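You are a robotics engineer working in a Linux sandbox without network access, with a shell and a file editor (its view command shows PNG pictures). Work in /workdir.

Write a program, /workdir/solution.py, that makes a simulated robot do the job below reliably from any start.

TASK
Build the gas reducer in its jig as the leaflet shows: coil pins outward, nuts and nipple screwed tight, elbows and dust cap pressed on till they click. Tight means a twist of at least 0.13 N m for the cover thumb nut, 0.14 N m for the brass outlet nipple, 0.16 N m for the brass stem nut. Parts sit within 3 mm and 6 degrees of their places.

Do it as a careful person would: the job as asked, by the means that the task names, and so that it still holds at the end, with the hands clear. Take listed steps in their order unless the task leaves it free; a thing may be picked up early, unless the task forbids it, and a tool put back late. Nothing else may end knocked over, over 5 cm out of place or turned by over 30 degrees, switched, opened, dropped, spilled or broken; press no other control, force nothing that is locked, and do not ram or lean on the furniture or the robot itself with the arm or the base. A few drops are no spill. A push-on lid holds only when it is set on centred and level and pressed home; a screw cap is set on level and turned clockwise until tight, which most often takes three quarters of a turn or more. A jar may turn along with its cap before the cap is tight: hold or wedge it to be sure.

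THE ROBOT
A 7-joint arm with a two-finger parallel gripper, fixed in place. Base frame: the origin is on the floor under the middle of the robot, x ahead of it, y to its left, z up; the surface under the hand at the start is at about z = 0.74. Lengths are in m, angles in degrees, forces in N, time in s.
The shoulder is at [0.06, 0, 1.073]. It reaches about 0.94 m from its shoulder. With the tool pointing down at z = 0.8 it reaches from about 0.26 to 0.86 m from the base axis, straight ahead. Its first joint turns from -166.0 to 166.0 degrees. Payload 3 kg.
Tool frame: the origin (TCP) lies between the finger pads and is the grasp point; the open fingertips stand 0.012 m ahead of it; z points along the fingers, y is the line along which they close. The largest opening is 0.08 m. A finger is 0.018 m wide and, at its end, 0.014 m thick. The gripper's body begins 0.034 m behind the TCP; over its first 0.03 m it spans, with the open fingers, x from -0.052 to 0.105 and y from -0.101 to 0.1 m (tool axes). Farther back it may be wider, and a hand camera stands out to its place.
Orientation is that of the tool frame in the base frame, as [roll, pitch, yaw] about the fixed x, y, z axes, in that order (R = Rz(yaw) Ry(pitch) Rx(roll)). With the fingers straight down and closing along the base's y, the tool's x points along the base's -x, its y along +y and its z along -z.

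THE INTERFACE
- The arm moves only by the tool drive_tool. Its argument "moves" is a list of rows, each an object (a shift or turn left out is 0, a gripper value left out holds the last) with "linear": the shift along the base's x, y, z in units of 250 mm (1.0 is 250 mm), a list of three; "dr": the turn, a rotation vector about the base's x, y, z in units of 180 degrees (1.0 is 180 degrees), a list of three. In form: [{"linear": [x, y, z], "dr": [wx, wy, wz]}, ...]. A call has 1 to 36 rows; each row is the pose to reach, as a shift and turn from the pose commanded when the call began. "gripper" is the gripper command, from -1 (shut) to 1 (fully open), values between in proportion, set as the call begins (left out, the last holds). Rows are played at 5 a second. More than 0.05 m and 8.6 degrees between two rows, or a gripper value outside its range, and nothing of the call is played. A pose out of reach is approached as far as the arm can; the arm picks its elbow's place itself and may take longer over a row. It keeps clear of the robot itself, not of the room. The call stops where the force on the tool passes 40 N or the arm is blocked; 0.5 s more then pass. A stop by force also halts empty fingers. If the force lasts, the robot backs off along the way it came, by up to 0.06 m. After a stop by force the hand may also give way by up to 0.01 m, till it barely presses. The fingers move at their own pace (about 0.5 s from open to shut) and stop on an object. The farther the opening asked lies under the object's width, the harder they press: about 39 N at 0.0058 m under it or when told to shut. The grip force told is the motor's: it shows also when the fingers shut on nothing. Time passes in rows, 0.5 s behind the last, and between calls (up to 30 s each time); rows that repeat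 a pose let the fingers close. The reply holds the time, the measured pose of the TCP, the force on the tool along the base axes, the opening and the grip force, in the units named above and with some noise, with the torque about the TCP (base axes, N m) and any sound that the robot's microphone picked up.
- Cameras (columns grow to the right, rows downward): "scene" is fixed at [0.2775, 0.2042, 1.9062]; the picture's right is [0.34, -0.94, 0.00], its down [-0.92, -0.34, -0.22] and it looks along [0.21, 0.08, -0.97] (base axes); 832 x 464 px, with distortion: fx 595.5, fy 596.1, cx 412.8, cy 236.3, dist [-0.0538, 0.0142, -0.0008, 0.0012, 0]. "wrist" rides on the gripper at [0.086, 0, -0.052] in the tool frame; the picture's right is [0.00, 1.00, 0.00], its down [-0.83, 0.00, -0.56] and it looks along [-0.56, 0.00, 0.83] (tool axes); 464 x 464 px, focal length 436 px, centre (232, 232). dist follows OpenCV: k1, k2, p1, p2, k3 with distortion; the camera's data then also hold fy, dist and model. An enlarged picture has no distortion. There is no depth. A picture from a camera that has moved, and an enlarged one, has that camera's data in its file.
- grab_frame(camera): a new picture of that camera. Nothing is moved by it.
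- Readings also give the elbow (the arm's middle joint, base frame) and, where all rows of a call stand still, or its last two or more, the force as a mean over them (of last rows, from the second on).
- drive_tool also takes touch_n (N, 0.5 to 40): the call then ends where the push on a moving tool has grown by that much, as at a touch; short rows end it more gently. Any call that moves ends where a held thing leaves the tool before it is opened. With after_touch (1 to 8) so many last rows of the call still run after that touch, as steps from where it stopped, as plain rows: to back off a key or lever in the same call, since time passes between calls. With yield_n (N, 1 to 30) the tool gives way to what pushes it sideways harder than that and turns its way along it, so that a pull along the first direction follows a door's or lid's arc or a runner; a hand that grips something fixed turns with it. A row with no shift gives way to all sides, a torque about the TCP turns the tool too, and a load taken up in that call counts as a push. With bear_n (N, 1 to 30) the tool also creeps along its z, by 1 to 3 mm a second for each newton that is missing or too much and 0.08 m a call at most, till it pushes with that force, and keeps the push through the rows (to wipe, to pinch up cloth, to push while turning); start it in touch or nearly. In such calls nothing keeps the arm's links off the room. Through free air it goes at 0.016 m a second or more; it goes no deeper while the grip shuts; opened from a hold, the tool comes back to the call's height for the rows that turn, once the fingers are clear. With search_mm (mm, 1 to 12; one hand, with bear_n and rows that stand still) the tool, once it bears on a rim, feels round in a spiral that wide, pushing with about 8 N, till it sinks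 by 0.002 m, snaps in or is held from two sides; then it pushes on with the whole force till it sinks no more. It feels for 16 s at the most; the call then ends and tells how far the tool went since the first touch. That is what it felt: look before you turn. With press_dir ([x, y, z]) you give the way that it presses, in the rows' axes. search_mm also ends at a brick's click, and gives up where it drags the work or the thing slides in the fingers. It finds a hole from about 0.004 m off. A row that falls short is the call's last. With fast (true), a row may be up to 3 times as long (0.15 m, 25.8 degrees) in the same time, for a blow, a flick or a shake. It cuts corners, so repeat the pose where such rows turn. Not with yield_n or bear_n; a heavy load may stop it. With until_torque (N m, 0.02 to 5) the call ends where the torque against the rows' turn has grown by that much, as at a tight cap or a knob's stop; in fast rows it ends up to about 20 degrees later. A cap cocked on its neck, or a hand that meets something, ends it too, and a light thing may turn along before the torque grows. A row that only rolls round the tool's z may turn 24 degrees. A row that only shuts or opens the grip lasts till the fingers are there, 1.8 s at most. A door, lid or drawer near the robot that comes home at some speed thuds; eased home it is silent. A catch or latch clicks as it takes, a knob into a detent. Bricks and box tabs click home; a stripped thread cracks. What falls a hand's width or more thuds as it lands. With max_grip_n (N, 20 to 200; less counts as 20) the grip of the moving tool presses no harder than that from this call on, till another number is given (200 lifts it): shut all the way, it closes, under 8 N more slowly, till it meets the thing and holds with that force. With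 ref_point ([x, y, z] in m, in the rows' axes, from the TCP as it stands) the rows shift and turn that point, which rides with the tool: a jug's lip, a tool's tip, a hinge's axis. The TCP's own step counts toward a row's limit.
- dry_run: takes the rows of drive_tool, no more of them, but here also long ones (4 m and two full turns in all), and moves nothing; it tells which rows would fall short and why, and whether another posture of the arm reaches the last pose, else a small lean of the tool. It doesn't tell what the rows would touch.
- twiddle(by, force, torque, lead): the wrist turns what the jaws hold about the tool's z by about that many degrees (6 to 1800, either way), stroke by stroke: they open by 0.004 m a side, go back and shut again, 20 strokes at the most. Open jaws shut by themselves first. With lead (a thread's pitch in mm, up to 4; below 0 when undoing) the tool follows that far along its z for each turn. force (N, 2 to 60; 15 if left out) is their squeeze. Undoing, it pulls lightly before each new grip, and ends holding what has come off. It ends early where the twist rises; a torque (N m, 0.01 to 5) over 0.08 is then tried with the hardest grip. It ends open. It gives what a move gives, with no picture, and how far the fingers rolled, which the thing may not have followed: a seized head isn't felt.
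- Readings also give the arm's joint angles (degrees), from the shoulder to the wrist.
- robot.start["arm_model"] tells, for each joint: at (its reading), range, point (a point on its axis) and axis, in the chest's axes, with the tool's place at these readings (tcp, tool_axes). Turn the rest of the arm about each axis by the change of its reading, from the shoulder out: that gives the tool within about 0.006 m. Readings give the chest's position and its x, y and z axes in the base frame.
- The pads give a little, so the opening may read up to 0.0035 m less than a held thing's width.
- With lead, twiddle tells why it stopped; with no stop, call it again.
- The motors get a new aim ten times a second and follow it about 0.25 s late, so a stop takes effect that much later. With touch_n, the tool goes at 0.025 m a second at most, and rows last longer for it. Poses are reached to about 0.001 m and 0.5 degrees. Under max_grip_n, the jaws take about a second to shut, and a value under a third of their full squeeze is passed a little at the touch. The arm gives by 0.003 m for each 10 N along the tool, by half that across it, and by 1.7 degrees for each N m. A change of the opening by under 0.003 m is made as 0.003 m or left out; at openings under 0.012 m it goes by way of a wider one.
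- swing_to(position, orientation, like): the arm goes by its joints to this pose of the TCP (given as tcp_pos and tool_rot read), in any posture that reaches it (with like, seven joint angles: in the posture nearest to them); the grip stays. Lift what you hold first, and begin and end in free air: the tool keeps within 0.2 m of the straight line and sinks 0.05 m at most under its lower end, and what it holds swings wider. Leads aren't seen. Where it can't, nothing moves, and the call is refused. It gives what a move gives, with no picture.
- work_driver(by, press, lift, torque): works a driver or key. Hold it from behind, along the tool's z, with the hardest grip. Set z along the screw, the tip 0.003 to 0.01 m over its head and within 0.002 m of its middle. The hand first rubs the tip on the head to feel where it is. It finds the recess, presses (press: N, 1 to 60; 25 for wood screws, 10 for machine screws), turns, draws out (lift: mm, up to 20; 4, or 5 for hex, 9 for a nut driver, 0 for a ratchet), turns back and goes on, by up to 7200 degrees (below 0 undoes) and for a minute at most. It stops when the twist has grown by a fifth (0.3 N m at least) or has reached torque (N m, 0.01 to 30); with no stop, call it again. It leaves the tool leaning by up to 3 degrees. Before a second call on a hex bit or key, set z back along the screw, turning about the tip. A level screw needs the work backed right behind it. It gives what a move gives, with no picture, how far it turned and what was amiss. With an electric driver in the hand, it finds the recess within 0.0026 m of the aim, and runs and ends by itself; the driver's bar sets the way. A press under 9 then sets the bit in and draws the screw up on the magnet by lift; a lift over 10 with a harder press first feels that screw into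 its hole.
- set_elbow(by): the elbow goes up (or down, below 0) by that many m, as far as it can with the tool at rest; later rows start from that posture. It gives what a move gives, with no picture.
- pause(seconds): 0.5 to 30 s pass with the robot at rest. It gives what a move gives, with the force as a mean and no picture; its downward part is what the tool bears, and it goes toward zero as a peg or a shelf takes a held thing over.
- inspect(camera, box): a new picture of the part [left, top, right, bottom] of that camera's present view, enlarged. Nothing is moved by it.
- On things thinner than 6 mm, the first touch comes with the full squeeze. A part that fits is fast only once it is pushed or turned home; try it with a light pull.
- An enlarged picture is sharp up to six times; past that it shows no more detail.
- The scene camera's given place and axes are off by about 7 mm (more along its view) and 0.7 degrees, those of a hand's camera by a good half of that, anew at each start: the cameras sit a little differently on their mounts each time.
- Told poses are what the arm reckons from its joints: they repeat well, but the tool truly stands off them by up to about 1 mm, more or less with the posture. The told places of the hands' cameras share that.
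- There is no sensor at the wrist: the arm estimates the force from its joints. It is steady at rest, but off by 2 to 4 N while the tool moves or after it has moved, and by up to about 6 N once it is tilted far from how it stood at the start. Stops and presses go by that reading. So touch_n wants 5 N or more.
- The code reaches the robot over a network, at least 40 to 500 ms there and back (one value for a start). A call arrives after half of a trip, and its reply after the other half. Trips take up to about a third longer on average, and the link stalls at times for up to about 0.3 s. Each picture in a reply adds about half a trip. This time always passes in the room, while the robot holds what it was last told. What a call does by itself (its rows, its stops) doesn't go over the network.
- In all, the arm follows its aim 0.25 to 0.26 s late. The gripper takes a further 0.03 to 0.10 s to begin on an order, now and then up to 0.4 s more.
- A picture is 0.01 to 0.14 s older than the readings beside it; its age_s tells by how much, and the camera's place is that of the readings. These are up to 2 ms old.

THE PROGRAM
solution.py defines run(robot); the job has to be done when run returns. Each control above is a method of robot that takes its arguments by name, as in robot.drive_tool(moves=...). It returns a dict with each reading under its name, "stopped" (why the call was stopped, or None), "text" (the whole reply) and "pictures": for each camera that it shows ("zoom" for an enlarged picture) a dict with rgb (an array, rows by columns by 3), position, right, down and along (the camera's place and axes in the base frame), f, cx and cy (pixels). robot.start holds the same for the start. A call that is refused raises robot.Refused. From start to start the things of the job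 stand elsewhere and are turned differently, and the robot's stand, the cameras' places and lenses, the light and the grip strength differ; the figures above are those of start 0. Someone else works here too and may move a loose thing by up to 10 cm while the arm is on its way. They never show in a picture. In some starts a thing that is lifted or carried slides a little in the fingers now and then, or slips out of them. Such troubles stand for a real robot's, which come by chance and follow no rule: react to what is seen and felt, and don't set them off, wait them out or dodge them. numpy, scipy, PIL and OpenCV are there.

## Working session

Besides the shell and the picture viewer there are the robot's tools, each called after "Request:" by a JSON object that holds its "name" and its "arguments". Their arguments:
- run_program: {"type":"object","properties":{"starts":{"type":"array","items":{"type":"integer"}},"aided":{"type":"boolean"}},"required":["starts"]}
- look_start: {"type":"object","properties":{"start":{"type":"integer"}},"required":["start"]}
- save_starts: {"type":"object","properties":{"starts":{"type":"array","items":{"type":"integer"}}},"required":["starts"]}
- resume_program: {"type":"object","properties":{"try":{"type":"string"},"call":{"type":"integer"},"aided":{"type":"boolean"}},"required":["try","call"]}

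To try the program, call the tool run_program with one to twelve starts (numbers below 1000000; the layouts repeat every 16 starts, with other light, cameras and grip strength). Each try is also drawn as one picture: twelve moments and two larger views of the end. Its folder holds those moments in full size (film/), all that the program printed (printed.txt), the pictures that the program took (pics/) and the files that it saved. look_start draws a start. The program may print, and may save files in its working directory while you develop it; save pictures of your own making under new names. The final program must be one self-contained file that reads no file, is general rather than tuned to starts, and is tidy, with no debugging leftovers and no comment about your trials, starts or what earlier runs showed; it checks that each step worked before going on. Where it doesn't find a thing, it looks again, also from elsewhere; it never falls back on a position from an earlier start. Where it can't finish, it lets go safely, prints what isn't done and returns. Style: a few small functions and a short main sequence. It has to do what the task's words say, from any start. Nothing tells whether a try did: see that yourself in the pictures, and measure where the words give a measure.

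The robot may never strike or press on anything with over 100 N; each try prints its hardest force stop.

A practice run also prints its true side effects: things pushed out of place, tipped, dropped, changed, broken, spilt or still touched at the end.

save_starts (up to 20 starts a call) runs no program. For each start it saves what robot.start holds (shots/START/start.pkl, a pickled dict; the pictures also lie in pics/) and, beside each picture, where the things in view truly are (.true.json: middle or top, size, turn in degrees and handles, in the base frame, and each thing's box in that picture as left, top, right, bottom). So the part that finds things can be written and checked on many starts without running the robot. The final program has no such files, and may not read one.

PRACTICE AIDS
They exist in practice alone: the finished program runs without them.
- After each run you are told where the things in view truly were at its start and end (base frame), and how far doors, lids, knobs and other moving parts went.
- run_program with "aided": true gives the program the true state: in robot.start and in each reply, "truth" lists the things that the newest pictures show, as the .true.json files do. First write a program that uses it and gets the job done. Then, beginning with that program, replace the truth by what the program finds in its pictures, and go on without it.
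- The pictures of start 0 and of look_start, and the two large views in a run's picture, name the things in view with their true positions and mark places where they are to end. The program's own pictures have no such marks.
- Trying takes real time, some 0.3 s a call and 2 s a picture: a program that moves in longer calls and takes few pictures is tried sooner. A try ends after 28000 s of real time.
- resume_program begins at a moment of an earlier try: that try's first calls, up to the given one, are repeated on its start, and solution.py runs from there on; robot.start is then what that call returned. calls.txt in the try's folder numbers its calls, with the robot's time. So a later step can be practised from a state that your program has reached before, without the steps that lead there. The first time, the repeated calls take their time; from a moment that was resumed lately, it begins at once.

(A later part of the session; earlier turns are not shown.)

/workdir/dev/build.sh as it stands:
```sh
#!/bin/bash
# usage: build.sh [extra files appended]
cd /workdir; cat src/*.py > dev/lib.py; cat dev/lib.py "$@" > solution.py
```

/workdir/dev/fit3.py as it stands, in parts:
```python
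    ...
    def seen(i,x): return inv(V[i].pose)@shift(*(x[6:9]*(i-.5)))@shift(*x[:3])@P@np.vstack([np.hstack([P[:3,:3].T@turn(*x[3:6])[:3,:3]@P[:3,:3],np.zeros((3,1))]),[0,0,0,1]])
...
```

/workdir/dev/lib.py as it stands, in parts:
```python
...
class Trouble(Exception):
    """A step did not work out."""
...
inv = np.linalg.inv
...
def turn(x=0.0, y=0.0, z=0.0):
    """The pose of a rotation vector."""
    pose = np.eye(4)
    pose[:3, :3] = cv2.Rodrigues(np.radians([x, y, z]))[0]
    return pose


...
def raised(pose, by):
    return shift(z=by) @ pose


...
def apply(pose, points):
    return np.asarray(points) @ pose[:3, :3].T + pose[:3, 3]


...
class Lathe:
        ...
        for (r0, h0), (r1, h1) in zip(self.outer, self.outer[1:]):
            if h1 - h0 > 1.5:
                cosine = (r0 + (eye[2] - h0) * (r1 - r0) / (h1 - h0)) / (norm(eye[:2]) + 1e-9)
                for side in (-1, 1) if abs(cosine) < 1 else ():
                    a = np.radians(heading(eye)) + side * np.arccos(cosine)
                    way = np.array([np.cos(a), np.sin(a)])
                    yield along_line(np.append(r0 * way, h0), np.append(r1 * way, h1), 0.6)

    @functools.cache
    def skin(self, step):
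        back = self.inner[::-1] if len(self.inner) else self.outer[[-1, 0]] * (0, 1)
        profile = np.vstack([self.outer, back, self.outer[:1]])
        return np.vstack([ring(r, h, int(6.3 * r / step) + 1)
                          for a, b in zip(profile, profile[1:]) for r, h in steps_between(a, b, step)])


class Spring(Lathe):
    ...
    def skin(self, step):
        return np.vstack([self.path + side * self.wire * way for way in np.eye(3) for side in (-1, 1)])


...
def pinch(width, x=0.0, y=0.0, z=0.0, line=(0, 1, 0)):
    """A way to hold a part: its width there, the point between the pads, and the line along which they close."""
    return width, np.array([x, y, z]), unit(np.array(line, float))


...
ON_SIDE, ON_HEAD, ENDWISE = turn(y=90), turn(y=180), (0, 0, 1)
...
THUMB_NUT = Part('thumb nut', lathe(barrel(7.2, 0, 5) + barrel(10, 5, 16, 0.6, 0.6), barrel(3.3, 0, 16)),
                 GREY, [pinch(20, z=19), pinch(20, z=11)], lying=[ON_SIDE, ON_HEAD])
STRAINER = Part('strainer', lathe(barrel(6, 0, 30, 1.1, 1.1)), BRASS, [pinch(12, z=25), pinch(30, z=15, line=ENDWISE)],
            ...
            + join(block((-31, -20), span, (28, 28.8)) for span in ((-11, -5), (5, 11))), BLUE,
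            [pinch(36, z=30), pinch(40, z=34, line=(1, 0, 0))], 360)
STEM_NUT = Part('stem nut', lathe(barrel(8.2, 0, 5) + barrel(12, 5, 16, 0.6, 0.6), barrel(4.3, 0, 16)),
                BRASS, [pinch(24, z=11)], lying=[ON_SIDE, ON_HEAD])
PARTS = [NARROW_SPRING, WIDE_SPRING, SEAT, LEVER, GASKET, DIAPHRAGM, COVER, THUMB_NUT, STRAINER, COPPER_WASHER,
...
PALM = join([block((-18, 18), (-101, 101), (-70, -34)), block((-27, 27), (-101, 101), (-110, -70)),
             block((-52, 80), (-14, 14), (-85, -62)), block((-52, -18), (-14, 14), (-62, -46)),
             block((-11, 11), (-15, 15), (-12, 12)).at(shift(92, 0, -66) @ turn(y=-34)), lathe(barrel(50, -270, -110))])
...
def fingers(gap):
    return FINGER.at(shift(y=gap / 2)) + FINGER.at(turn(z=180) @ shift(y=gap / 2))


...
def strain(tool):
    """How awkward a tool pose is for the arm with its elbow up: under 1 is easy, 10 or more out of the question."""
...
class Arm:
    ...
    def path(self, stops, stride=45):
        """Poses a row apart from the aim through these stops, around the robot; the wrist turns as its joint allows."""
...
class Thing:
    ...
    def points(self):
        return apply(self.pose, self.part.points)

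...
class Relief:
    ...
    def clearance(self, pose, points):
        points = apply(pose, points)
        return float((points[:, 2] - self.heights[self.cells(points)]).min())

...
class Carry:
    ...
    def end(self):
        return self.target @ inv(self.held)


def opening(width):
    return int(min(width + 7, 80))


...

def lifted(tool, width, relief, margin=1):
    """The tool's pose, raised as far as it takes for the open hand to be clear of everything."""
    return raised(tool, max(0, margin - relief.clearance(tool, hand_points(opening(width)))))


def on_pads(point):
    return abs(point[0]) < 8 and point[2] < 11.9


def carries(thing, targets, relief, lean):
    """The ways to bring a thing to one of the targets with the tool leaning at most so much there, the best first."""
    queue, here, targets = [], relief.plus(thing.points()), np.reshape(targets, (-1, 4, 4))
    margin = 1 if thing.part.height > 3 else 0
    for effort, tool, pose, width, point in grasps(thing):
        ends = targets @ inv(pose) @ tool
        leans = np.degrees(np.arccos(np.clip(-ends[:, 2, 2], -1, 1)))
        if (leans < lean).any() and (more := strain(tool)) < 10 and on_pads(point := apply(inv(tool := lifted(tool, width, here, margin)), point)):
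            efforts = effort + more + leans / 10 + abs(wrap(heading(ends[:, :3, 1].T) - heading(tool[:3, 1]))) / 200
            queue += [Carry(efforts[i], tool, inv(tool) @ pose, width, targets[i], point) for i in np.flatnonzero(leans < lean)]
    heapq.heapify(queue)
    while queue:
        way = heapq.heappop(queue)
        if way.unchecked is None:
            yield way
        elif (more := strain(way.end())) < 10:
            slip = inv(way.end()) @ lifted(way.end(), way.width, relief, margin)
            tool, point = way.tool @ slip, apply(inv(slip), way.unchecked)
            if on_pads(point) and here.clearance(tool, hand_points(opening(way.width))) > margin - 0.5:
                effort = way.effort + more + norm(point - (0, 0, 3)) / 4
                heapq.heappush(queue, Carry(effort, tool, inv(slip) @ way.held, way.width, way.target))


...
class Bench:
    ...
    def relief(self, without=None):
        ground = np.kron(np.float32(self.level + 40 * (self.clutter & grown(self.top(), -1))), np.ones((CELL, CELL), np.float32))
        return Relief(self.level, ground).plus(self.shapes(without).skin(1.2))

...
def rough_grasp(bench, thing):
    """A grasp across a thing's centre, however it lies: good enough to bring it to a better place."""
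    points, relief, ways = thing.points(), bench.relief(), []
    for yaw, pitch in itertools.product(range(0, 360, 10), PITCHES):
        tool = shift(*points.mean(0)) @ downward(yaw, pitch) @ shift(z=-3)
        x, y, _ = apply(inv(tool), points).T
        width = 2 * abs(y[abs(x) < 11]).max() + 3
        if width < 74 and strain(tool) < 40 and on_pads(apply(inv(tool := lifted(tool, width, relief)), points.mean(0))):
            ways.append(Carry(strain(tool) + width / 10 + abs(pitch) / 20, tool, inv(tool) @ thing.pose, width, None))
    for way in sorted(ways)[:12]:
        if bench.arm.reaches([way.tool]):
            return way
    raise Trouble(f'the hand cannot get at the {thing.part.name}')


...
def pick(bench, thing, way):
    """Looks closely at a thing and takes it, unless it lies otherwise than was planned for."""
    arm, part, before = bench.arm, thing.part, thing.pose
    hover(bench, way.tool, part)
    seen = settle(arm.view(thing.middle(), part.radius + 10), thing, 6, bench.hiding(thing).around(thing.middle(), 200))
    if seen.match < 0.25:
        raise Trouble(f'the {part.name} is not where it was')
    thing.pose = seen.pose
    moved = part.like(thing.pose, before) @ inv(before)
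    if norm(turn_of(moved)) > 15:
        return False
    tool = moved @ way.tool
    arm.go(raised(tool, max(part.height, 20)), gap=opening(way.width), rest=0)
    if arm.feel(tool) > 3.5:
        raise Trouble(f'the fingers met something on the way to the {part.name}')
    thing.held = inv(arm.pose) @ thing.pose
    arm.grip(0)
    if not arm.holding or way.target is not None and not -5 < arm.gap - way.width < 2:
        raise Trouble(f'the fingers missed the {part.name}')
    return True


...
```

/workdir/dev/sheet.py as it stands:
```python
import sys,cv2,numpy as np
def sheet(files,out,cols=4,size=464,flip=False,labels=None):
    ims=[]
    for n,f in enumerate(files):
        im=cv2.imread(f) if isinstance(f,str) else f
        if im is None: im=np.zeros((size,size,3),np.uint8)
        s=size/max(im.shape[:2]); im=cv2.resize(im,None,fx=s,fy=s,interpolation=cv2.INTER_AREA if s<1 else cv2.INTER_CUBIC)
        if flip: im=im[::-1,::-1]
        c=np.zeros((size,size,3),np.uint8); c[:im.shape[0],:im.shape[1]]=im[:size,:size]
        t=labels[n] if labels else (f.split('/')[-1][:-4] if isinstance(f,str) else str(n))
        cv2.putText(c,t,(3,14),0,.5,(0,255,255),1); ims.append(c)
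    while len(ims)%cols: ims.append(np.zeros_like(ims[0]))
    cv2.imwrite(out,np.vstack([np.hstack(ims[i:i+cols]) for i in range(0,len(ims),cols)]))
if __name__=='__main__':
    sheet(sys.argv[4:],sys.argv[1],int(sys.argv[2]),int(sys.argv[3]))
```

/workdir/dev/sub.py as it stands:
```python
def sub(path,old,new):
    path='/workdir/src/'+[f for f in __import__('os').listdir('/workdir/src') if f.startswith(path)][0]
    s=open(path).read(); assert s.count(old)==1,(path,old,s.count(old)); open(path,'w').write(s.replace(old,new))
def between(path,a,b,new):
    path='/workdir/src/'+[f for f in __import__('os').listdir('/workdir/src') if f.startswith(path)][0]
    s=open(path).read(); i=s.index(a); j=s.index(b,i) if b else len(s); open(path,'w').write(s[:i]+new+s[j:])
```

```bash
cd /workdir && grep -h "twidd" runs/021_start{30,24}/log.txt | tail -32 | sed -e "s/{'by': 1800, 'force': 15, //" -e 's/F \[[^]]*\]//' | cut -c1-420; echo; for s in 16 21 27 28; do grep -B3 -A2 "passed its limit" runs/021_start$s/log.txt | cut -c1-260; echo --; done
```

```text
    #208 twidd 'torque': 0.2, 'lead': 1.0} t 558.5 [494.8 356.8 823.5]  gap 29.2 0.0 j [ 68  29 -28 123  25  34 118] fingers rolled: 1080.0 | strokes: 7
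    #209 twidd 'torque': 0.2, 'lead': 1.0} t 582.3 [494.9 357.  823.8]  gap 29.2 0.1 j [ 43  26  -3 124   3  31  21] fingers rolled: 125.0 | strokes: 3 | stopped: the twist at the wrist rose to the torque asked for
    #226 twidd 'torque': 0.2, 'lead': 1.0} t 670.5 [494.4 206.8 827.6]  gap 29.2 0.1 j [ 63  20 -34 139  24  27 120] fingers rolled: 1130.0 | strokes: 7
    #227 twidd 'torque': 0.2, 'lead': 1.0} t 745.3 [494.5 206.8 824.4]  gap 29.2 0.1 j [ 40  17 -14 140   8  25  48] fingers rolled: 1020.0 | strokes: 8 | stopped: the twist at the wrist rose to the torque asked for
    #245 twidd 'torque': 0.2, 'lead': 1.0} t 845.5 [570.1 280.5 825.4]  gap 29.2 0.0 j [ 63  34 -34 118  32  38 119] fingers rolled: 1190.0 | strokes: 8
    #246 twidd 'torque': 0.2, 'lead': 1.0} t 918.8 [570.4 281.  822.1]  gap 29.5 0.0 j [ 25  29   4 119  -2  33  15] fingers rolled: 1010.0 | strokes: 8 | stopped: the twist at the wrist rose to the torque asked for
    #281 twidd 'torque': 0.2, 'lead': 1.0} t 1044.6 [420.2 281.6 826.8]  gap 31.1 0.1 j [ 83  18 -40 144  29  25 119] fingers rolled: 1150.0 | strokes: 7
    #282 twidd 'torque': 0.2, 'lead': 1.0} t 1119.6 [419.3 282.2 824.4]  gap 29.2 0.0 j [ 59  15 -19 145  12  23  62] fingers rolled: 1046.0 | strokes: 8 | stopped: the twist at the wrist rose to the torque asked for
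    #387 twidd 'torque': 0.21, 'lead': 1.5} t 1389.7 [425.  212.6 822.3]  gap 25.4 0.0 j [ 79  15 -43 150  29  21 119] fingers rolled: 1030.0 | strokes: 7
    #388 twidd 'torque': 0.21, 'lead': 1.5} t 1432.8 [425.4 212.6 820.4]  gap 25.4 0.1 j [ 47  11 -15 152   9  18  15] fingers rolled: 415.0 | strokes: 5 | stopped: the twist at the wrist rose to the torque asked for
    #611 twidd 'torque': 0.24, 'lead': 1.0} t 1944.5 [422.  353.9 842.1]  gap 34.9 0.1 j [ 87  22 -40 135  30  32 118] fingers rolled: 1010.0 | strokes: 7
    #612 twidd 'torque': 0.24, 'lead': 1.0} t 2012.5 [422.6 353.9 839.4]  gap 34.9 0.1 j [ 56  17 -10 136   9  27  75] fingers rolled: 841.0 | strokes: 7
    #613 twidd 'torque': 0.24, 'lead': 1.0} t 2023.2 [422.2 353.9 840. ]  gap 23.6 7.1 j [ 68  18 -22 136  16  28  65] stopped: the force on the tool passed its limit at 40 N (the readings are from after the stop); the commanded pose is now the measured one | fingers rolled: 42.0 | strokes: 1
    #614 twidd 'torque': 0.24, 'lead': 1.0} t 2092.5 [422.  353.6 840.2]  gap 36.4 0.0 j [ 29  17  15 136  -8  26 -41] fingers rolled: 599.0 | strokes: 8
    #615 twidd 'torque': 0.24, 'lead': 1.0} t 2161.9 [422.2 354.2 841.7]  gap 35.3 0.1 j [103  31 -56 133  46  37 118] fingers rolled: 911.0 | strokes: 7
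    #223 twidd 'torque': 0.2, 'lead': 1.0} t 510.0 [529.4 393.4 826.6]  gap 29.0 0.0 j [ 59  33 -19 112  18  37 119] fingers rolled: 1050.0 | strokes: 7
    #224 twidd 'torque': 0.2, 'lead': 1.0} t 576.4 [530.  394.1 822.4]  gap 29.0 0.1 j [ 58  34 -19 112  20  37 119] fingers rolled: 1080.0 | strokes: 7
    #225 twidd 'torque': 0.2, 'lead': 1.0} t 608.4 [530.1 393.5 822.1]  gap 29.0 0.1 j [ 29  33  11 113  -9  36  -8] fingers rolled: 185.0 | strokes: 4 | stopped: the twist at the wrist rose to the torque asked for
    #242 twidd 'torque': 0.2, 'lead': 1.0} t 692.7 [529.4 243.  828.9]  gap 31.1 0.0 j [ 63  26 -33 130  28  31 119] fingers rolled: 1010.0 | strokes: 7
    #243 twidd 'torque': 0.2, 'lead': 1.0} t 760.7 [529.  243.1 824.4]  gap 30.4 0.0 j [ 62  26 -32 130  30  31 119] fingers rolled: 1080.0 | strokes: 7
    #244 twidd 'torque': 0.2, 'lead': 1.0} t 782.1 [529.3 243.6 824.2]  gap 31.1 0.1 j [ 43  22 -14 131  13  28  48] fingers rolled: 64.0 | strokes: 3 | stopped: the twist at the wrist rose to the torque asked for
    #275 twidd 'torque': 0.2, 'lead': 1.0} t 896.2 [604.7 318.1 828.3]  gap 31.1 0.0 j [ 52  37 -23 108  20  40 119] fingers rolled: 1150.0 | strokes: 7
    #276 twidd 'torque': 0.2, 'lead': 1.0} t 971.6 [605.  317.4 825.3]  gap 31.1 0.2 j [ 31  34  -1 109   0  37  20] fingers rolled: 1013.0 | strokes: 8 | stopped: the twist at the wrist rose to the torque asked for
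    #294 twidd 'torque': 0.2, 'lead': 1.0} t 1064.4 [454.6 318.6 828.4]  gap 30.1 0.1 j [ 68  21 -27 135  23  28 118] fingers rolled: 1010.0 | strokes: 7
    #295 twidd 'torque': 0.2, 'lead': 1.0} t 1132.2 [454.7 318.4 826.8]  gap 28.7 0.0 j [ 68  22 -27 135  24  28 118] fingers rolled: 1080.0 | strokes: 7
    #296 twidd 'torque': 0.2, 'lead': 1.0} t 1154.5 [454.4 318.1 826.6]  gap 29.0 0.0 j [ 41  19  -2 135   3  26  16] fingers rolled: 95.0 | strokes: 3 | stopped: the twist at the wrist rose to the torque asked for
    #380 twidd 'torque': 0.21, 'lead': 1.5} t 1375.5 [460.  248.7 821.7]  gap 25.2 0.0 j [ 72  20 -36 142  30  24 120] fingers rolled: 1030.0 | strokes: 7
    #381 twidd 'torque': 0.21, 'lead': 1.5} t 1437.5 [460.5 250.  819.9]  gap 25.2 0.0 j [ 40  16  -7 143   5  20  14] fingers rolled: 507.0 | strokes: 7 | stopped: the twist at the wrist rose to the torque asked for
    #536 twidd 'torque': 0.24, 'lead': 1.0} t 1832.4 [457.7 390.1 842.8]  gap 36.0 0.1 j [ 76  26 -30 125  24  35 118] fingers rolled: 1050.0 | strokes: 7
    #537 twidd 'torque': 0.24, 'lead': 1.0} t 1899.7 [458.2 389.9 840. ]  gap 34.7 0.0 j [ 46  23  -2 125   4  32  49] fingers rolled: 817.0 | strokes: 7
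    #538 twidd 'torque': 0.24, 'lead': 1.0} t 1900.8 [456.8 390.7 840.7]  gap 23.1 11.9 j [ 46  23  -2 126   4  32  49] stopped: the force on the tool passed its limit at 40 N (the readings are from after the stop); the commanded pose is now the measured one | fingers rolled: 0.0 | strokes: 0
    #539 twidd 'torque': 0.24, 'lead': 1.0} t 1926.6 [458.5 389.3 840.4]  gap 36.4 0.1 j [ 25  24  18 126 -12  32 -40] fingers rolled: 130.0 | strokes: 3 | stopped: the twist at the wrist rose to the torque asked for

DONE cover 466.4
== plan thumb nut True t 466.4 # 188 at [389. 230. 747.] tilt 0 tool [63. -0.  0.] -> [495. 499. 806.] [60.  0.  0.] w 20 e 0.0 cpu 0.2
   m51 look d [ 0.5  1.5 -0. ] match 0.73
    #191 drive {'gripper': -0.32} t 477.0 [389.6 231.6 791.9] F [-0.6, 1.3, 0.5] gap 79.2 0.1 j [ 20  15  12 154 -17  12 -15] stopped in row 1: the force on the tool passed its limit at 40 N (the readings are from after the stop); the commanded pose is now the
Trying again, since the arm was stopped: stopped in row 1: the force on the tool passed its limit at 40 N (the readings are from after the stop); the commanded pose is now the measured one.
 rec m52 [435. 198.] 32 ('coil', 0.6, 'tilt', 0) 5.7
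 rec m53 [389. 230.] 11 ('thumb nut', 0.82, 'tilt', 0) 2.0
--
    #375 drive {'touch_n': 8} t 1432.3 [596.2 243.2 780.4] F [1.1, 0.9, 2.7] gap 31.7 0.2 j [ 32  35  -7 117   8  28 -11] 
    #376 drive {'gripper': -1.0} t 1433.9 [596.1 243.3 780.4] F [1.1, 0.9, 2.7] gap 22.9 26.9 j [ 32  35  -7 117   8  28 -11] 
   m90 hand d [0.1 1.6 0.2] [-0.3 -0.4  0. ] drift [-0.2 -1.4 -0.4] matches [0.38 0.73 0.72 0.69]
    #380 drive {'touch_n': 8} t 1440.3 [391.4 319.8 800.3] F [0.5, 0.2, -0.2] gap 22.9 26.9 j [ 50  18  -5 144   5  18  12] stopped in row 3: the force on the tool passed its limit at 40 N (the readings are from after the stop); the commanded pose is now the m
  lowered True off [0.3 0.2 0.9] z 48.7
   m91 d [ 0.19 -0.08 -0.  ] [-0.   -0.   -0.01] match 0.43
--
    #796 drive {'touch_n': 8} t 2361.7 [106.9 590.6 752.9] F [-0.7, 0.3, 0.8] gap 33.0 0.1 j [ 64  41  20 114 -29  30  -5] 
    #797 drive {'gripper': -1.0} t 2362.8 [106.6 590.5 752.8] F [-0.7, 0.3, 0.7] gap 22.9 26.9 j [ 64  41  20 114 -29  30  -5] 
    #799 drive {'touch_n': 8} t 2368.8 [193.8 637.5 753. ] F [-0.7, 0.9, 1.6] gap 22.9 27.1 j [ 66  47  12 101 -16  34  28] 
    #800 drive {'gripper': -0.2} t 2369.6 [193.6 637.4 752.8] F [-0.6, -1.0, 2.2] gap 31.7 0.1 j [ 66  47  12 101 -16  34  28] stopped in row 1: the force on the tool passed its limit at 40 N (the readings are from after the stop); the commanded pose is now th
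 rec m169 [194. 638.] 15 ('stem nut', 0.45, 'tilt', 180) 0.8
== plan stem nut False t 2374.5 # 805 at [194. 638. 748.] tilt 180 NO WAY
--
== plan dust cap True t 1217.9 # 313 at [434.  33. 751.] tilt 0 tool [117.  -0.   0.] -> [490. 286. 781.] [120.   0.   0.] w 29 e 0.0 cpu 0.2
   m79 look d [0.6 1.5 0. ] match 0.56
    #317 drive {'touch_n': 8} t 1226.8 [434.6  35.3 757.9] F [-0.7, 0.0, -1.0] gap 35.7 0.1 j [  20   20   -8  156   32    5 -136] 
    #318 drive {'gripper': -1.0} t 1227.7 [434.3  35.1 758.4] F [-2.1, 3.0, 0.3] gap 28.1 8.9 j [  20   20   -8  156   32    5 -136] stopped in row 1: the force on the tool passed its limit at 40 N (the readings are from after the stop); the commanded pose is 
    #319 drive {'gripper': -1.0} t 1228.8 [434.2  35.1 758.4] F [-2.2, 3.0, -0.1] gap 28.1 33.5 j [  20   20   -8  156   32    5 -136] 
   m80 hand d [0.3 0.3 0.5] [-0.8 -0.5  0. ] drift [-0.4 -0.4 -0.5] matches [0.58 0.52 0.55 0.53]
--
    #105 drive {'touch_n': 8} t 243.7 [675.8  48.9 759.8] F [0.1, 0.9, 0.4] gap 22.6 0.0 j [  -8   41   12  110  -16   31 -111] 
    #106 drive {'gripper': -1.0} t 245.0 [675.7  49.  759.7] F [0.0, 1.1, 0.3] gap 14.8 23.0 j [  -8   42   12  110  -16   31 -111] 
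   m29 hand d [-0.1 -0.8 -0.2] [-0.   0.1 -0. ] drift [-0.1 -0.  -0.2] matches [0.55 0.77 0.77 0.77]
    #110 drive {'touch_n': 8} t 254.0 [470.9 376.8 785.2] F [-0.7, 0.7, -0.3] gap 14.8 23.4 j [ 22  32  19 124 -22  27 -77] stopped in row 6: the force on the tool passed its limit at 40 N (the readings are from after the stop); the commanded pose is now the m
  lowered True off [-0.4  0.4  0.7] z 25.6
   m30 d [ 0.02 -0.22 -0.  ] [ 0.   -0.    0.01] match 0.46
--
   m78 hand d [0.2 0.5 0.3] [-0.  -0.1 -0. ] drift [-0.  -0.6 -0.1] matches [0.37 0.7  0.7  0.67]
    #332 drive {'touch_n': 8} t 1281.8 [425.5 284.5 799.7] F [0.1, -0.5, 2.4] gap 24.2 22.8 j [ 44  19  -5 144   5  18 -56] 
  lowered True off [ 0.2 -0.4  0.4] z 48.5
    #333 drive {'gripper': -0.17} t 1282.7 [425.3 284.2 799.7] F [0.0, 0.8, -1.1] gap 33.1 0.1 j [ 44  18  -5 144   5  18 -56] stopped in row 1: the force on the tool passed its limit at 40 N (the readings are from after the stop); the commanded pose is now th
   m79 d [ 0.09  1.58 -0.  ] [ 0.   -0.    0.07] match 0.47
   m80 check d [ 0.  -0.5  0. ] [0.2 0.4 0. ] drift [-0.2 -0.5 -0.2] matches [0.5  0.81 0.82 0.75]
--
```

```bash
cd /workdir && sed -n '/== plan stem nut/,$p' runs/021_start21/log.txt | grep -v "tumbled\|changes\| d \[.*match 0...$" | sed -e 's/ F \[[^]]*\]//' -e 's/ j \[[^]]*\]//'| cut -c1-170 | head -50; echo ======; sed -n '/# 473/,$p' runs/021_start19/log.txt | grep -v "tumbled\|changes\|   m[0-9]* d \[.*match 0...$" | sed -e 's/ F \[[^]]*\]//' -e 's/ j \[[^]]*\]//'| cut -c1-170 | head -32
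```

```text
== plan stem nut True t 2120.2 # 658 at [770. -42. 748.] tilt 0 tool [33.  0.  0.] -> [388. 463. 830.] [30. -0.  0.] w 24 e 0.0 cpu 0.2
    #663 drive {'touch_n': 8} t 2131.4 [770.9 -40.8 754.1] gap 30.7 0.1 
    #664 drive {'gripper': -1.0} t 2132.6 [771.1 -40.7 753.8] gap 22.9 26.8 
    #665 drive {} t 2134.3 [767.6 -26.7 874.1] gap 0.0 21.3 stopped in row 5: the held thing left the tool; the commanded pose is now the measured one
Trying again, since the part slipped out of the fingers.
 rec m147 [730. -28.] 14 ('stem nut', 0.44, 'tilt', 180) 1.1
== plan stem nut False t 2145.4 # 672 at [730. -28. 748.] tilt 180 NO WAY
== rough [20. -0.  0.] w 27 e 2.7
    #677 drive {'touch_n': 8} t 2159.1 [730.5 -27.6 753.1] gap 33.3 0.1 
    #678 drive {'gripper': -1.0} t 2160.3 [730.4 -27.5 752.9] gap 22.9 27.5 
    #681 drive {'touch_n': 8} t 2170.8 [106.6 594.5 753. ] gap 22.9 26.6 
 rec m150 [107. 593.] 14 ('stem nut', 0.47, 'tilt', 180) 0.9
== plan stem nut False t 2175.4 # 686 at [107. 593. 748.] tilt 180 NO WAY
== rough [110.  -0.   0.] w 27 e 2.7
    #691 drive {'touch_n': 8} t 2185.5 [106.1 593.8 753.7] gap 33.0 0.1 
    #692 drive {'gripper': -1.0} t 2186.7 [106.1 593.8 753.5] gap 21.6 26.7 
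    #694 drive {'touch_n': 8} t 2193.1 [106.2 594.6 753.4] gap 21.6 27.2 stopped in row 11: TOUCH
 rec m152 [106. 595.] 14 ('stem nut', 0.43, 'tilt', 180) 0.9
== plan stem nut False t 2197.8 # 699 at [106. 595. 748.] tilt 180 NO WAY
== rough [90. -0.  0.] w 27 e 2.7
    #704 drive {'touch_n': 8} t 2208.3 [106.5 594.7 753.2] gap 32.8 0.0 
    #705 drive {'gripper': -1.0} t 2209.4 [106.5 594.6 753.2] gap 22.9 27.1 
    #707 drive {'touch_n': 8} t 2214.9 [106.7 594.5 753.2] gap 22.9 26.4 stopped in row 11: TOUCH
 rec m154 [107. 595.] 14 ('stem nut', 0.48, 'tilt', 180) 0.9
== plan stem nut False t 2220.4 # 712 at [107. 595. 748.] tilt 180 NO WAY
== rough [90. -0.  0.] w 27 e 2.7
    #717 drive {'touch_n': 8} t 2230.7 [107.  594.9 753. ] gap 32.5 0.1 
    #718 drive {'gripper': -1.0} t 2231.8 [106.9 594.8 752.9] gap 21.6 26.4 
    #720 drive {'touch_n': 8} t 2237.0 [193.4 638.5 753.2] gap 21.6 26.8 
 rec m156 [194. 638.] 15 ('stem nut', 0.41, 'tilt', 180) 0.9
== plan stem nut False t 2242.0 # 725 at [194. 638. 748.] tilt 180 NO WAY
== rough [90. -0.  0.] w 27 e 2.7
    #730 drive {'touch_n': 8} t 2252.3 [193.6 638.1 753.2] gap 33.0 0.0 
    #731 drive {'gripper': -1.0} t 2253.4 [193.6 638.1 753.2] gap 22.9 26.7 
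    #733 drive {'touch_n': 8} t 2258.9 [193.9 637.9 753.1] gap 22.9 27.9 stopped in row 11: TOUCH
 rec m158 [194. 638.] 15 ('stem nut', 0.41, 'tilt', 180) 0.8
== plan stem nut False t 2264.0 # 738 at [194. 638. 748.] tilt 180 NO WAY
== rough [90. -0.  0.] w 27 e 2.7
    #743 drive {'touch_n': 8} t 2274.0 [193.2 637.6 753. ] gap 32.5 0.0 
    #744 drive {'gripper': -1.0} t 2275.1 [193.6 638.1 753. ] gap 23.1 26.7 
    #746 drive {'touch_n': 8} t 2280.1 [104.7 589.4 752.9] gap 23.1 26.4 
 rec m160 [105. 589.] 15 ('stem nut', 0.46, 'tilt', 180) 0.9
 rec m161 [119. 412.] 12 None 0.1
== plan stem nut False t 2285.3 # 752 at [105. 589. 748.] tilt 180 NO WAY
== rough [90. -0.  0.] w 27 e 2.7
    #757 drive {'touch_n': 8} t 2295.6 [104.7 589.  752.9] gap 33.3 0.0 
    #758 drive {'gripper': -1.0} t 2296.7 [104.7 589.1 753. ] gap 22.9 27.2 
    #760 drive {'touch_n': 8} t 2302.2 [193.7 637.9 752.9] gap 22.9 27.2 stopped in row 11: TOUCH
 rec m163 [194. 638.] 15 ('stem nut', 0.41, 'tilt', 180) 0.8
== plan stem nut False t 2307.1 # 765 at [194. 638. 748.] tilt 180 NO WAY
======
== plan elbow True t 1682.2 # 473 at [685. 214. 768.] tilt 0 tool [-60.  -0.   0.] -> [387. 323. 773.] [-45.   0.   0.] w 47 e 7.7 cpu 0.2
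   m105 look d [-1.5  1.7 -0. ] match 0.43
    #477 drive {'touch_n': 8} t 1692.2 [683.4 217.  783.7] gap 54.0 0.0 
    #478 drive {'gripper': -1.0} t 1694.0 [683.3 216.8 783.6] gap 46.2 37.1 
    #479 drive {} t 1696.3 [492.2 302.2 856.5] gap 0.0 28.7 stopped in row 8: the held thing left the tool; the commanded pose is now the measured one
Trying again, since the part slipped out of the fingers.
    #482 set_e {'by': 0.2} t 1699.9 [492.5 302.  910.8] gap 19.9 0.1 out of reach, approached as far as the arm can: row 1
 rec m106 [567. 403.] 28 None 5.3
 rec m107 [567. 404.] 29 ('elbow', 0.37, 'tilt', 27) 11.8
== plan elbow False t 1737.8 # 494 at [565. 402. 758.] tilt 27 NO WAY
== rough [110.  -0.   0.] w 30 e 3.0
   m110 look d [ 1.2  0.4 -0. ] match 0.23
Trying again, since the elbow is not where it was.
 rec m111 [566. 403.] 29 ('elbow', 0.4, 'tilt', 27) 12.3
== plan elbow False t 1773.5 # 506 at [565. 401. 758.] tilt 27 NO WAY
== rough [110.  -0.   0.] w 30 e 3.0
   m114 look d [ 1.6  0.3 -0. ] match 0.20
Trying again, since the elbow is not where it was.
 rec m115 [567. 404.] 29 ('elbow', 0.35, 'tilt', 25) 12.1
   m116 d [ 0.39 -0.37 -0.  ] [ 0.   -0.   -0.07] match 0.4
== rough [110.  -0.   0.] w 30 e 3.0
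   m117 look d [ 2.2  0.2 -0. ] match 0.19
Trying again, since the elbow is not where it was.
 rec m118 [567. 403.] 29 ('elbow', 0.39, 'tilt', 27) 13.1
   m119 d [ 0.02  0.06 -0.  ] [ 0.   -0.    0.02] match 0.4
== plan elbow False t 1841.9 # 528 at [566. 401. 758.] tilt 27 NO WAY
== rough [110.  -0.   0.] w 30 e 3.0
   m121 look d [ 1.   0.4 -0. ] match 0.22
Trying again, since the elbow is not where it was.
 rec m122 [567. 404.] 29 ('elbow', 0.39, 'tilt', 27) 12.1
   m123 d [-0.36  0.3  -0.  ] [ 0.   -0.    0.06] match 0.4
== plan elbow False t 1877.7 # 540 at [565. 401. 758.] tilt 27 NO WAY
```

```bash
cd /workdir && R=runs/021_start19; S=runs/021_start21; T=runs/021_start30; python dev/sheet.py /tmp/s.png 4 400 $R/m106.jpg $R/m107.jpg $R/m110.jpg $R/m111.jpg $S/m147.jpg $S/m150.jpg $T/m129.jpg $T/m152.jpg; grep -A12 "== plan valve seat" runs/021_start22/log.txt | sed -e 's/ F \[[^]]*\]//' -e 's/ j \[[^]]*\]//'| cut -c1-260 | head -34
```

```text
== plan valve seat True t 222.3 # 96 at [723.  32. 748.] tilt 0 tool [135.   0.   0.] -> [472. 447. 764.] [135.   0.   0.] w 16 e 0.0 cpu 0.3
   m28 look d [0.3 1.4 0. ] match 0.82
    #100 drive {'touch_n': 8} t 232.6 [723.   33.7 755.9] gap 23.5 0.1 
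    #101 drive {'gripper': -1.0} t 233.9 [722.8  33.7 755.8] gap 15.0 36.7 
   m29 hand d [-0.2 -0.1 -0.3] [-1.5  0.4 -0. ] drift [-0.2 -0.  -0.3] matches [0.58 0.79 0.8  0.8 ]
    #106 drive {'touch_n': 8} t 244.6 [472.4 447.4 785.6] gap 14.7 37.3 stopped in row 6: TOUCH
    #107 drive {'bear_n': 8, 'search_mm': 3, 'press_dir': [0, 0, -1]} t 252.1 [471.8 445.8 785.5] gap 14.7 37.2 the tool went since the first touch: [-0.0009, -0.0017, 0.0001] | stopped in row 3: it sank and bears again, or is held from two sides; the commande
  lowered False off [-0.6 -1.   5.2] z 29.9
   m30 hand d [-0.3 -0.9 -0.5] [ 1. -1.  0.] drift [-0.   0.6 -0. ] matches [0.55 0.76 0.72 0.71]
    #111 drive {'touch_n': 8} t 258.1 [472.  446.6 785.5] gap 14.7 37.0 stopped in row 6: TOUCH
    #112 drive {'bear_n': 8, 'search_mm': 3, 'press_dir': [0, 0, -1]} t 264.1 [472.5 447.9 785.3] gap 14.7 37.1 the tool went since the first touch: [0.0008, 0.0013, -0.0001] | stopped in row 3: it sank and bears again, or is held from two sides; the commanded
  lowered False off [0.4 1.5 5.5] z 30.2
   m31 hand d [0.1 1.5 0.3] [ 0.2 -0.1  0. ] drift [-0.1 -0.9 -0.3] matches [0.56 0.72 0.76 0.74]
--
== plan valve seat True t 295.7 # 128 at [ 74. 649. 748.] tilt 0 tool [141.  -0.   0.] -> [472. 446. 764.] [135.   0.   0.] w 16 e 0.0 cpu 0.3
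   m34 look d [-0.1  0.5 -0. ] match 0.84
    #132 drive {'touch_n': 8} t 307.2 [ 74.2 650.4 755.8] gap 23.0 0.0 
    #133 drive {'gripper': -1.0} t 308.5 [ 74.2 649.9 755.9] gap 14.7 37.5 
   m35 hand d [ 0.2 -0.6  0.2] [-0.4  0.1 -0. ] drift [-0.2 -0.1 -0.4] matches [0.59 0.81 0.82 0.74]
    #137 drive {'touch_n': 8} t 317.9 [471.8 447.  785.4] gap 14.7 36.8 stopped in row 6: TOUCH
    #138 drive {'bear_n': 8, 'search_mm': 3, 'press_dir': [0, 0, -1]} t 323.9 [473.  448.  785.5] gap 14.7 37.0 the tool went since the first touch: [0.0011, 0.0012, 0.0001] | stopped in row 3: it sank and bears again, or is held from two sides; the commanded 
  lowered False off [1.2 1.5 4.7] z 29.5
   m36 hand d [-0.1  1.4 -0.1] [ 0.  -0.2  0. ] drift [ 0.  -1.7 -0.1] matches [0.56 0.81 0.77 0.75]
    #142 drive {'touch_n': 8} t 329.9 [473.1 447.7 785.5] gap 14.7 37.0 stopped in row 6: TOUCH
    #143 drive {'bear_n': 8, 'search_mm': 3, 'press_dir': [0, 0, -1]} t 334.8 [471.2 446.2 785.4] gap 14.7 37.1 the tool went since the first touch: [-0.002, -0.0015, 0.0001] | stopped in row 3: it sank and bears again, or is held from two sides; the commanded
  lowered False off [-1.5 -1.   4.7] z 29.4
   m37 hand d [ 0.1 -1.6  0.1] [ 0.1 -0.  -0. ] drift [-0.  -0.2 -0.1] matches [0.56 0.76 0.81 0.75]
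--
== plan valve seat True t 367.3 # 159 at [ 70. 654. 748.] tilt 0 tool [135.  -0.   0.] -> [474. 447. 764.] [135.   0.   0.] w 16 e 1.2 cpu 0.5
   m40 look d [-0.1  0.6 -0. ] match 0.85
    #163 drive {'touch_n': 8} t 379.0 [ 69.4 654.9 760.5] gap 22.5 0.0 
    #164 drive {'gripper': -1.0} t 380.3 [ 69.5 654.8 760.7] gap 14.5 37.0 
   m41 hand d [0.2 0.1 0.3] [-0.3  0.3  0. ] drift [-0.4 -0.3 -0.5] matches [0.58 0.82 0.82 0.8 ]
    #168 drive {'touch_n': 8} t 389.6 [472.8 446.9 785.2] gap 14.5 37.2 
```

View /tmp/s.png

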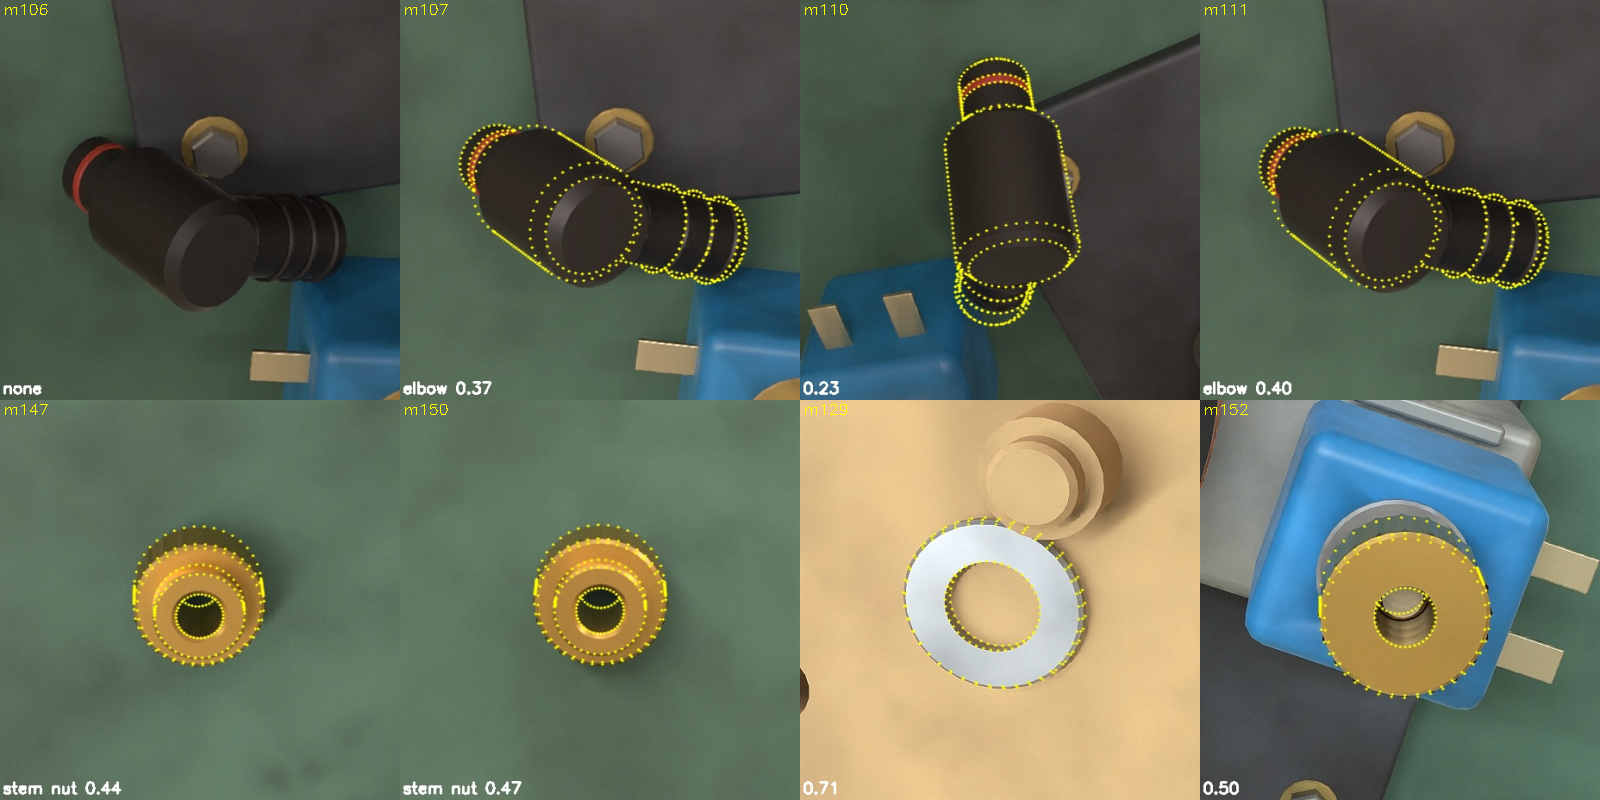

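```bash
cd /workdir && python - <<'EOF'
import sys; sys.path.insert(0,'dev')
from sub import *
sub('c','''@functools.cache
def hand_points(gap):
    return np.vstack([PALM.skin(6), fingers(gap).skin(3)])''','''@functools.cache
def hand_points(*gaps):
    return np.vstack([PALM.skin(6)] + [fingers(gap).skin(3) for gap in gaps])''')
sub('c','[pinch(20, z=19), pinch(20, z=11)]','[pinch(20, z=19), pinch(20, z=11), pinch(20, z=7)]')
sub('c','BRASS, [pinch(24, z=11)]','BRASS, [pinch(24, z=11), pinch(24, z=7)]')
sub('c','''[pinch(36, z=30), pinch(40, z=34, line=(1, 0, 0))], 360)''','''[pinch(36, z=30), pinch(40, z=34, line=(1, 0, 0)), pinch(36, z=18), pinch(40, z=14, line=(1, 0, 0))], 360,
            [ON_SIDE, turn(x=90), turn(x=-90)])''')
between('f','def lifted(','def on_pads','''def lifted(tool, hand, relief, margin=1):
    """The tool's pose, raised as far as it takes for these points of the hand to be clear of everything."""
    return raised(tool, max(0, margin - relief.clearance(tool, hand)))


''')
sub('f','margin = 1 if thing.part.height > 3 else 0','margin = 1 if thing.part.height > 3 else -0.7')
sub('f','''        if (leans < lean).any() and (more := strain(tool)) < 10 and on_pads(point := apply(inv(tool := lifted(tool, width, here, margin)), point)):
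            efforts''','''        if not (leans < lean).any() or (more := strain(tool)) > 10:
            continue
        tool = lifted(tool, hand_points(opening(width)), here, margin)
        if on_pads(point := apply(inv(tool), point)):
            efforts''')
sub('f','lifted(way.end(), way.width, relief, margin)','lifted(way.end(), hand_points(opening(way.width), way.width), relief, margin)')
sub('h','''        if width < 74 and strain(tool) < 40 and on_pads(apply(inv(tool := lifted(tool, width, relief)), points.mean(0))):
            ways''','''        tool = lifted(tool, hand_points(opening(width)), relief, 1 if thing.part.height > 3 else -0.7)
        if width < 74 and strain(tool) < 40 and on_pads(apply(inv(tool), points.mean(0))):
            ways''')
sub('h','if seen.match < 0.25:\n        raise Trouble(f\'the {part.name} is not where','if seen.match < min(0.25, 0.45 * thing.match):\n        raise Trouble(f\'the {part.name} is not where')
EOF
bash dev/build.sh; cat dev/plan.py; grep -h -B1 "not where it was" runs/0{19,21}_start*/log.txt | grep look | awk '{print $NF}' | sort | tr '\n' ' '; echo;  grep -h "look d" runs/0{19,21}_start*/log.txt | awk '{print $NF}' | sort | head -40| tr '\n' ' '
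```

```text
# plan all steps offline on surveyed states: plan.py run_dir...
import sys,pickle,time; sys.path.insert(0,'/workdir/dev')
from tools import *
np.set_printoptions(precision=0,suppress=True,linewidth=200)
V='-v' in sys.argv
for path in [a for a in sys.argv[1:] if a!='-v']:
    d=pickle.load(open(path+'/survey.pkl','rb')); b=load_bench(d['state']); out=[]; T=time.time()
    b.things=[t for t in b.things if t.match>.25]
    for step in STEPS:
        part,goal=step.part,b.fixtures[JIG]@step.place; txt=''
        for k in range(4):
            if not b.loose(part): txt+=' MISSING'; break
            thing=max(b.loose(part),key=lambda t:t.match); t0=time.time()
            way,final=plan(b,thing,raised(goal,step.stop),3 if step.press or step.twist else 25)
            if not way:
                try: r=rough_grasp(b,thing); txt+=f' rough{leaning(r.tool)[:2]} tw{wrap(twist(r.tool)):.0f} w{r.width:.0f} e{r.effort:.0f}'; thing.pose,thing.fitted=goal,True; break
                except Trouble: txt+=f' FAIL r={norm((thing.middle()-SHOULDER)[:2]):.0f} tilt {angle(thing.pose[:3,2],(0,0,1)):.0f}'; thing.pose,thing.fitted=goal,True; break
            there=way.target@inv(way.held)
            if V: print(part.name,final,'r',round(norm((thing.middle()-SHOULDER)[:2])),'twist',round(wrap(twist(way.tool))),round(wrap(twist(there))),'pitch',leaning(way.tool)[1:],leaning(there)[1:],'held',way.held[:3,3],'w',way.width,'strain %.1f %.1f'%(strain(way.tool),strain(there)),'e %.1f t %.1f'%(way.effort,time.time()-t0))
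            thing.pose=way.target
            if final: thing.pose,thing.fitted=goal,True; txt+=' g%d'%leaning(there)[1] if abs(leaning(there)[1])>3 else ''; break
            txt+=' s%d/%d e%d'%(leaning(way.tool)[1],leaning(there)[1],way.effort)
        else: txt+=' LOOP'
        if txt: out.append(part.name+txt)
    print(path,round(time.time()-T),'s:','; '.join(out))
0.00 0.00 0.00 0.00 0.00 0.01 0.05 0.10 0.18 0.19 0.20 0.20 0.21 0.22 0.22 0.22 0.23 0.23 0.24 0.25 
0.00 0.00 0.00 0.00 0.00 0.01 0.05 0.10 0.14 0.15 0.18 0.19 0.20 0.20 0.21 0.22 0.22 0.22 0.23 0.23 0.24 0.25 0.26 0.26 0.27 0.28 0.28 0.29 0.31 0.31 0.31 0.32 0.32 0.32 0.33 0.33 0.34 0.34 0.34 0.34 
```

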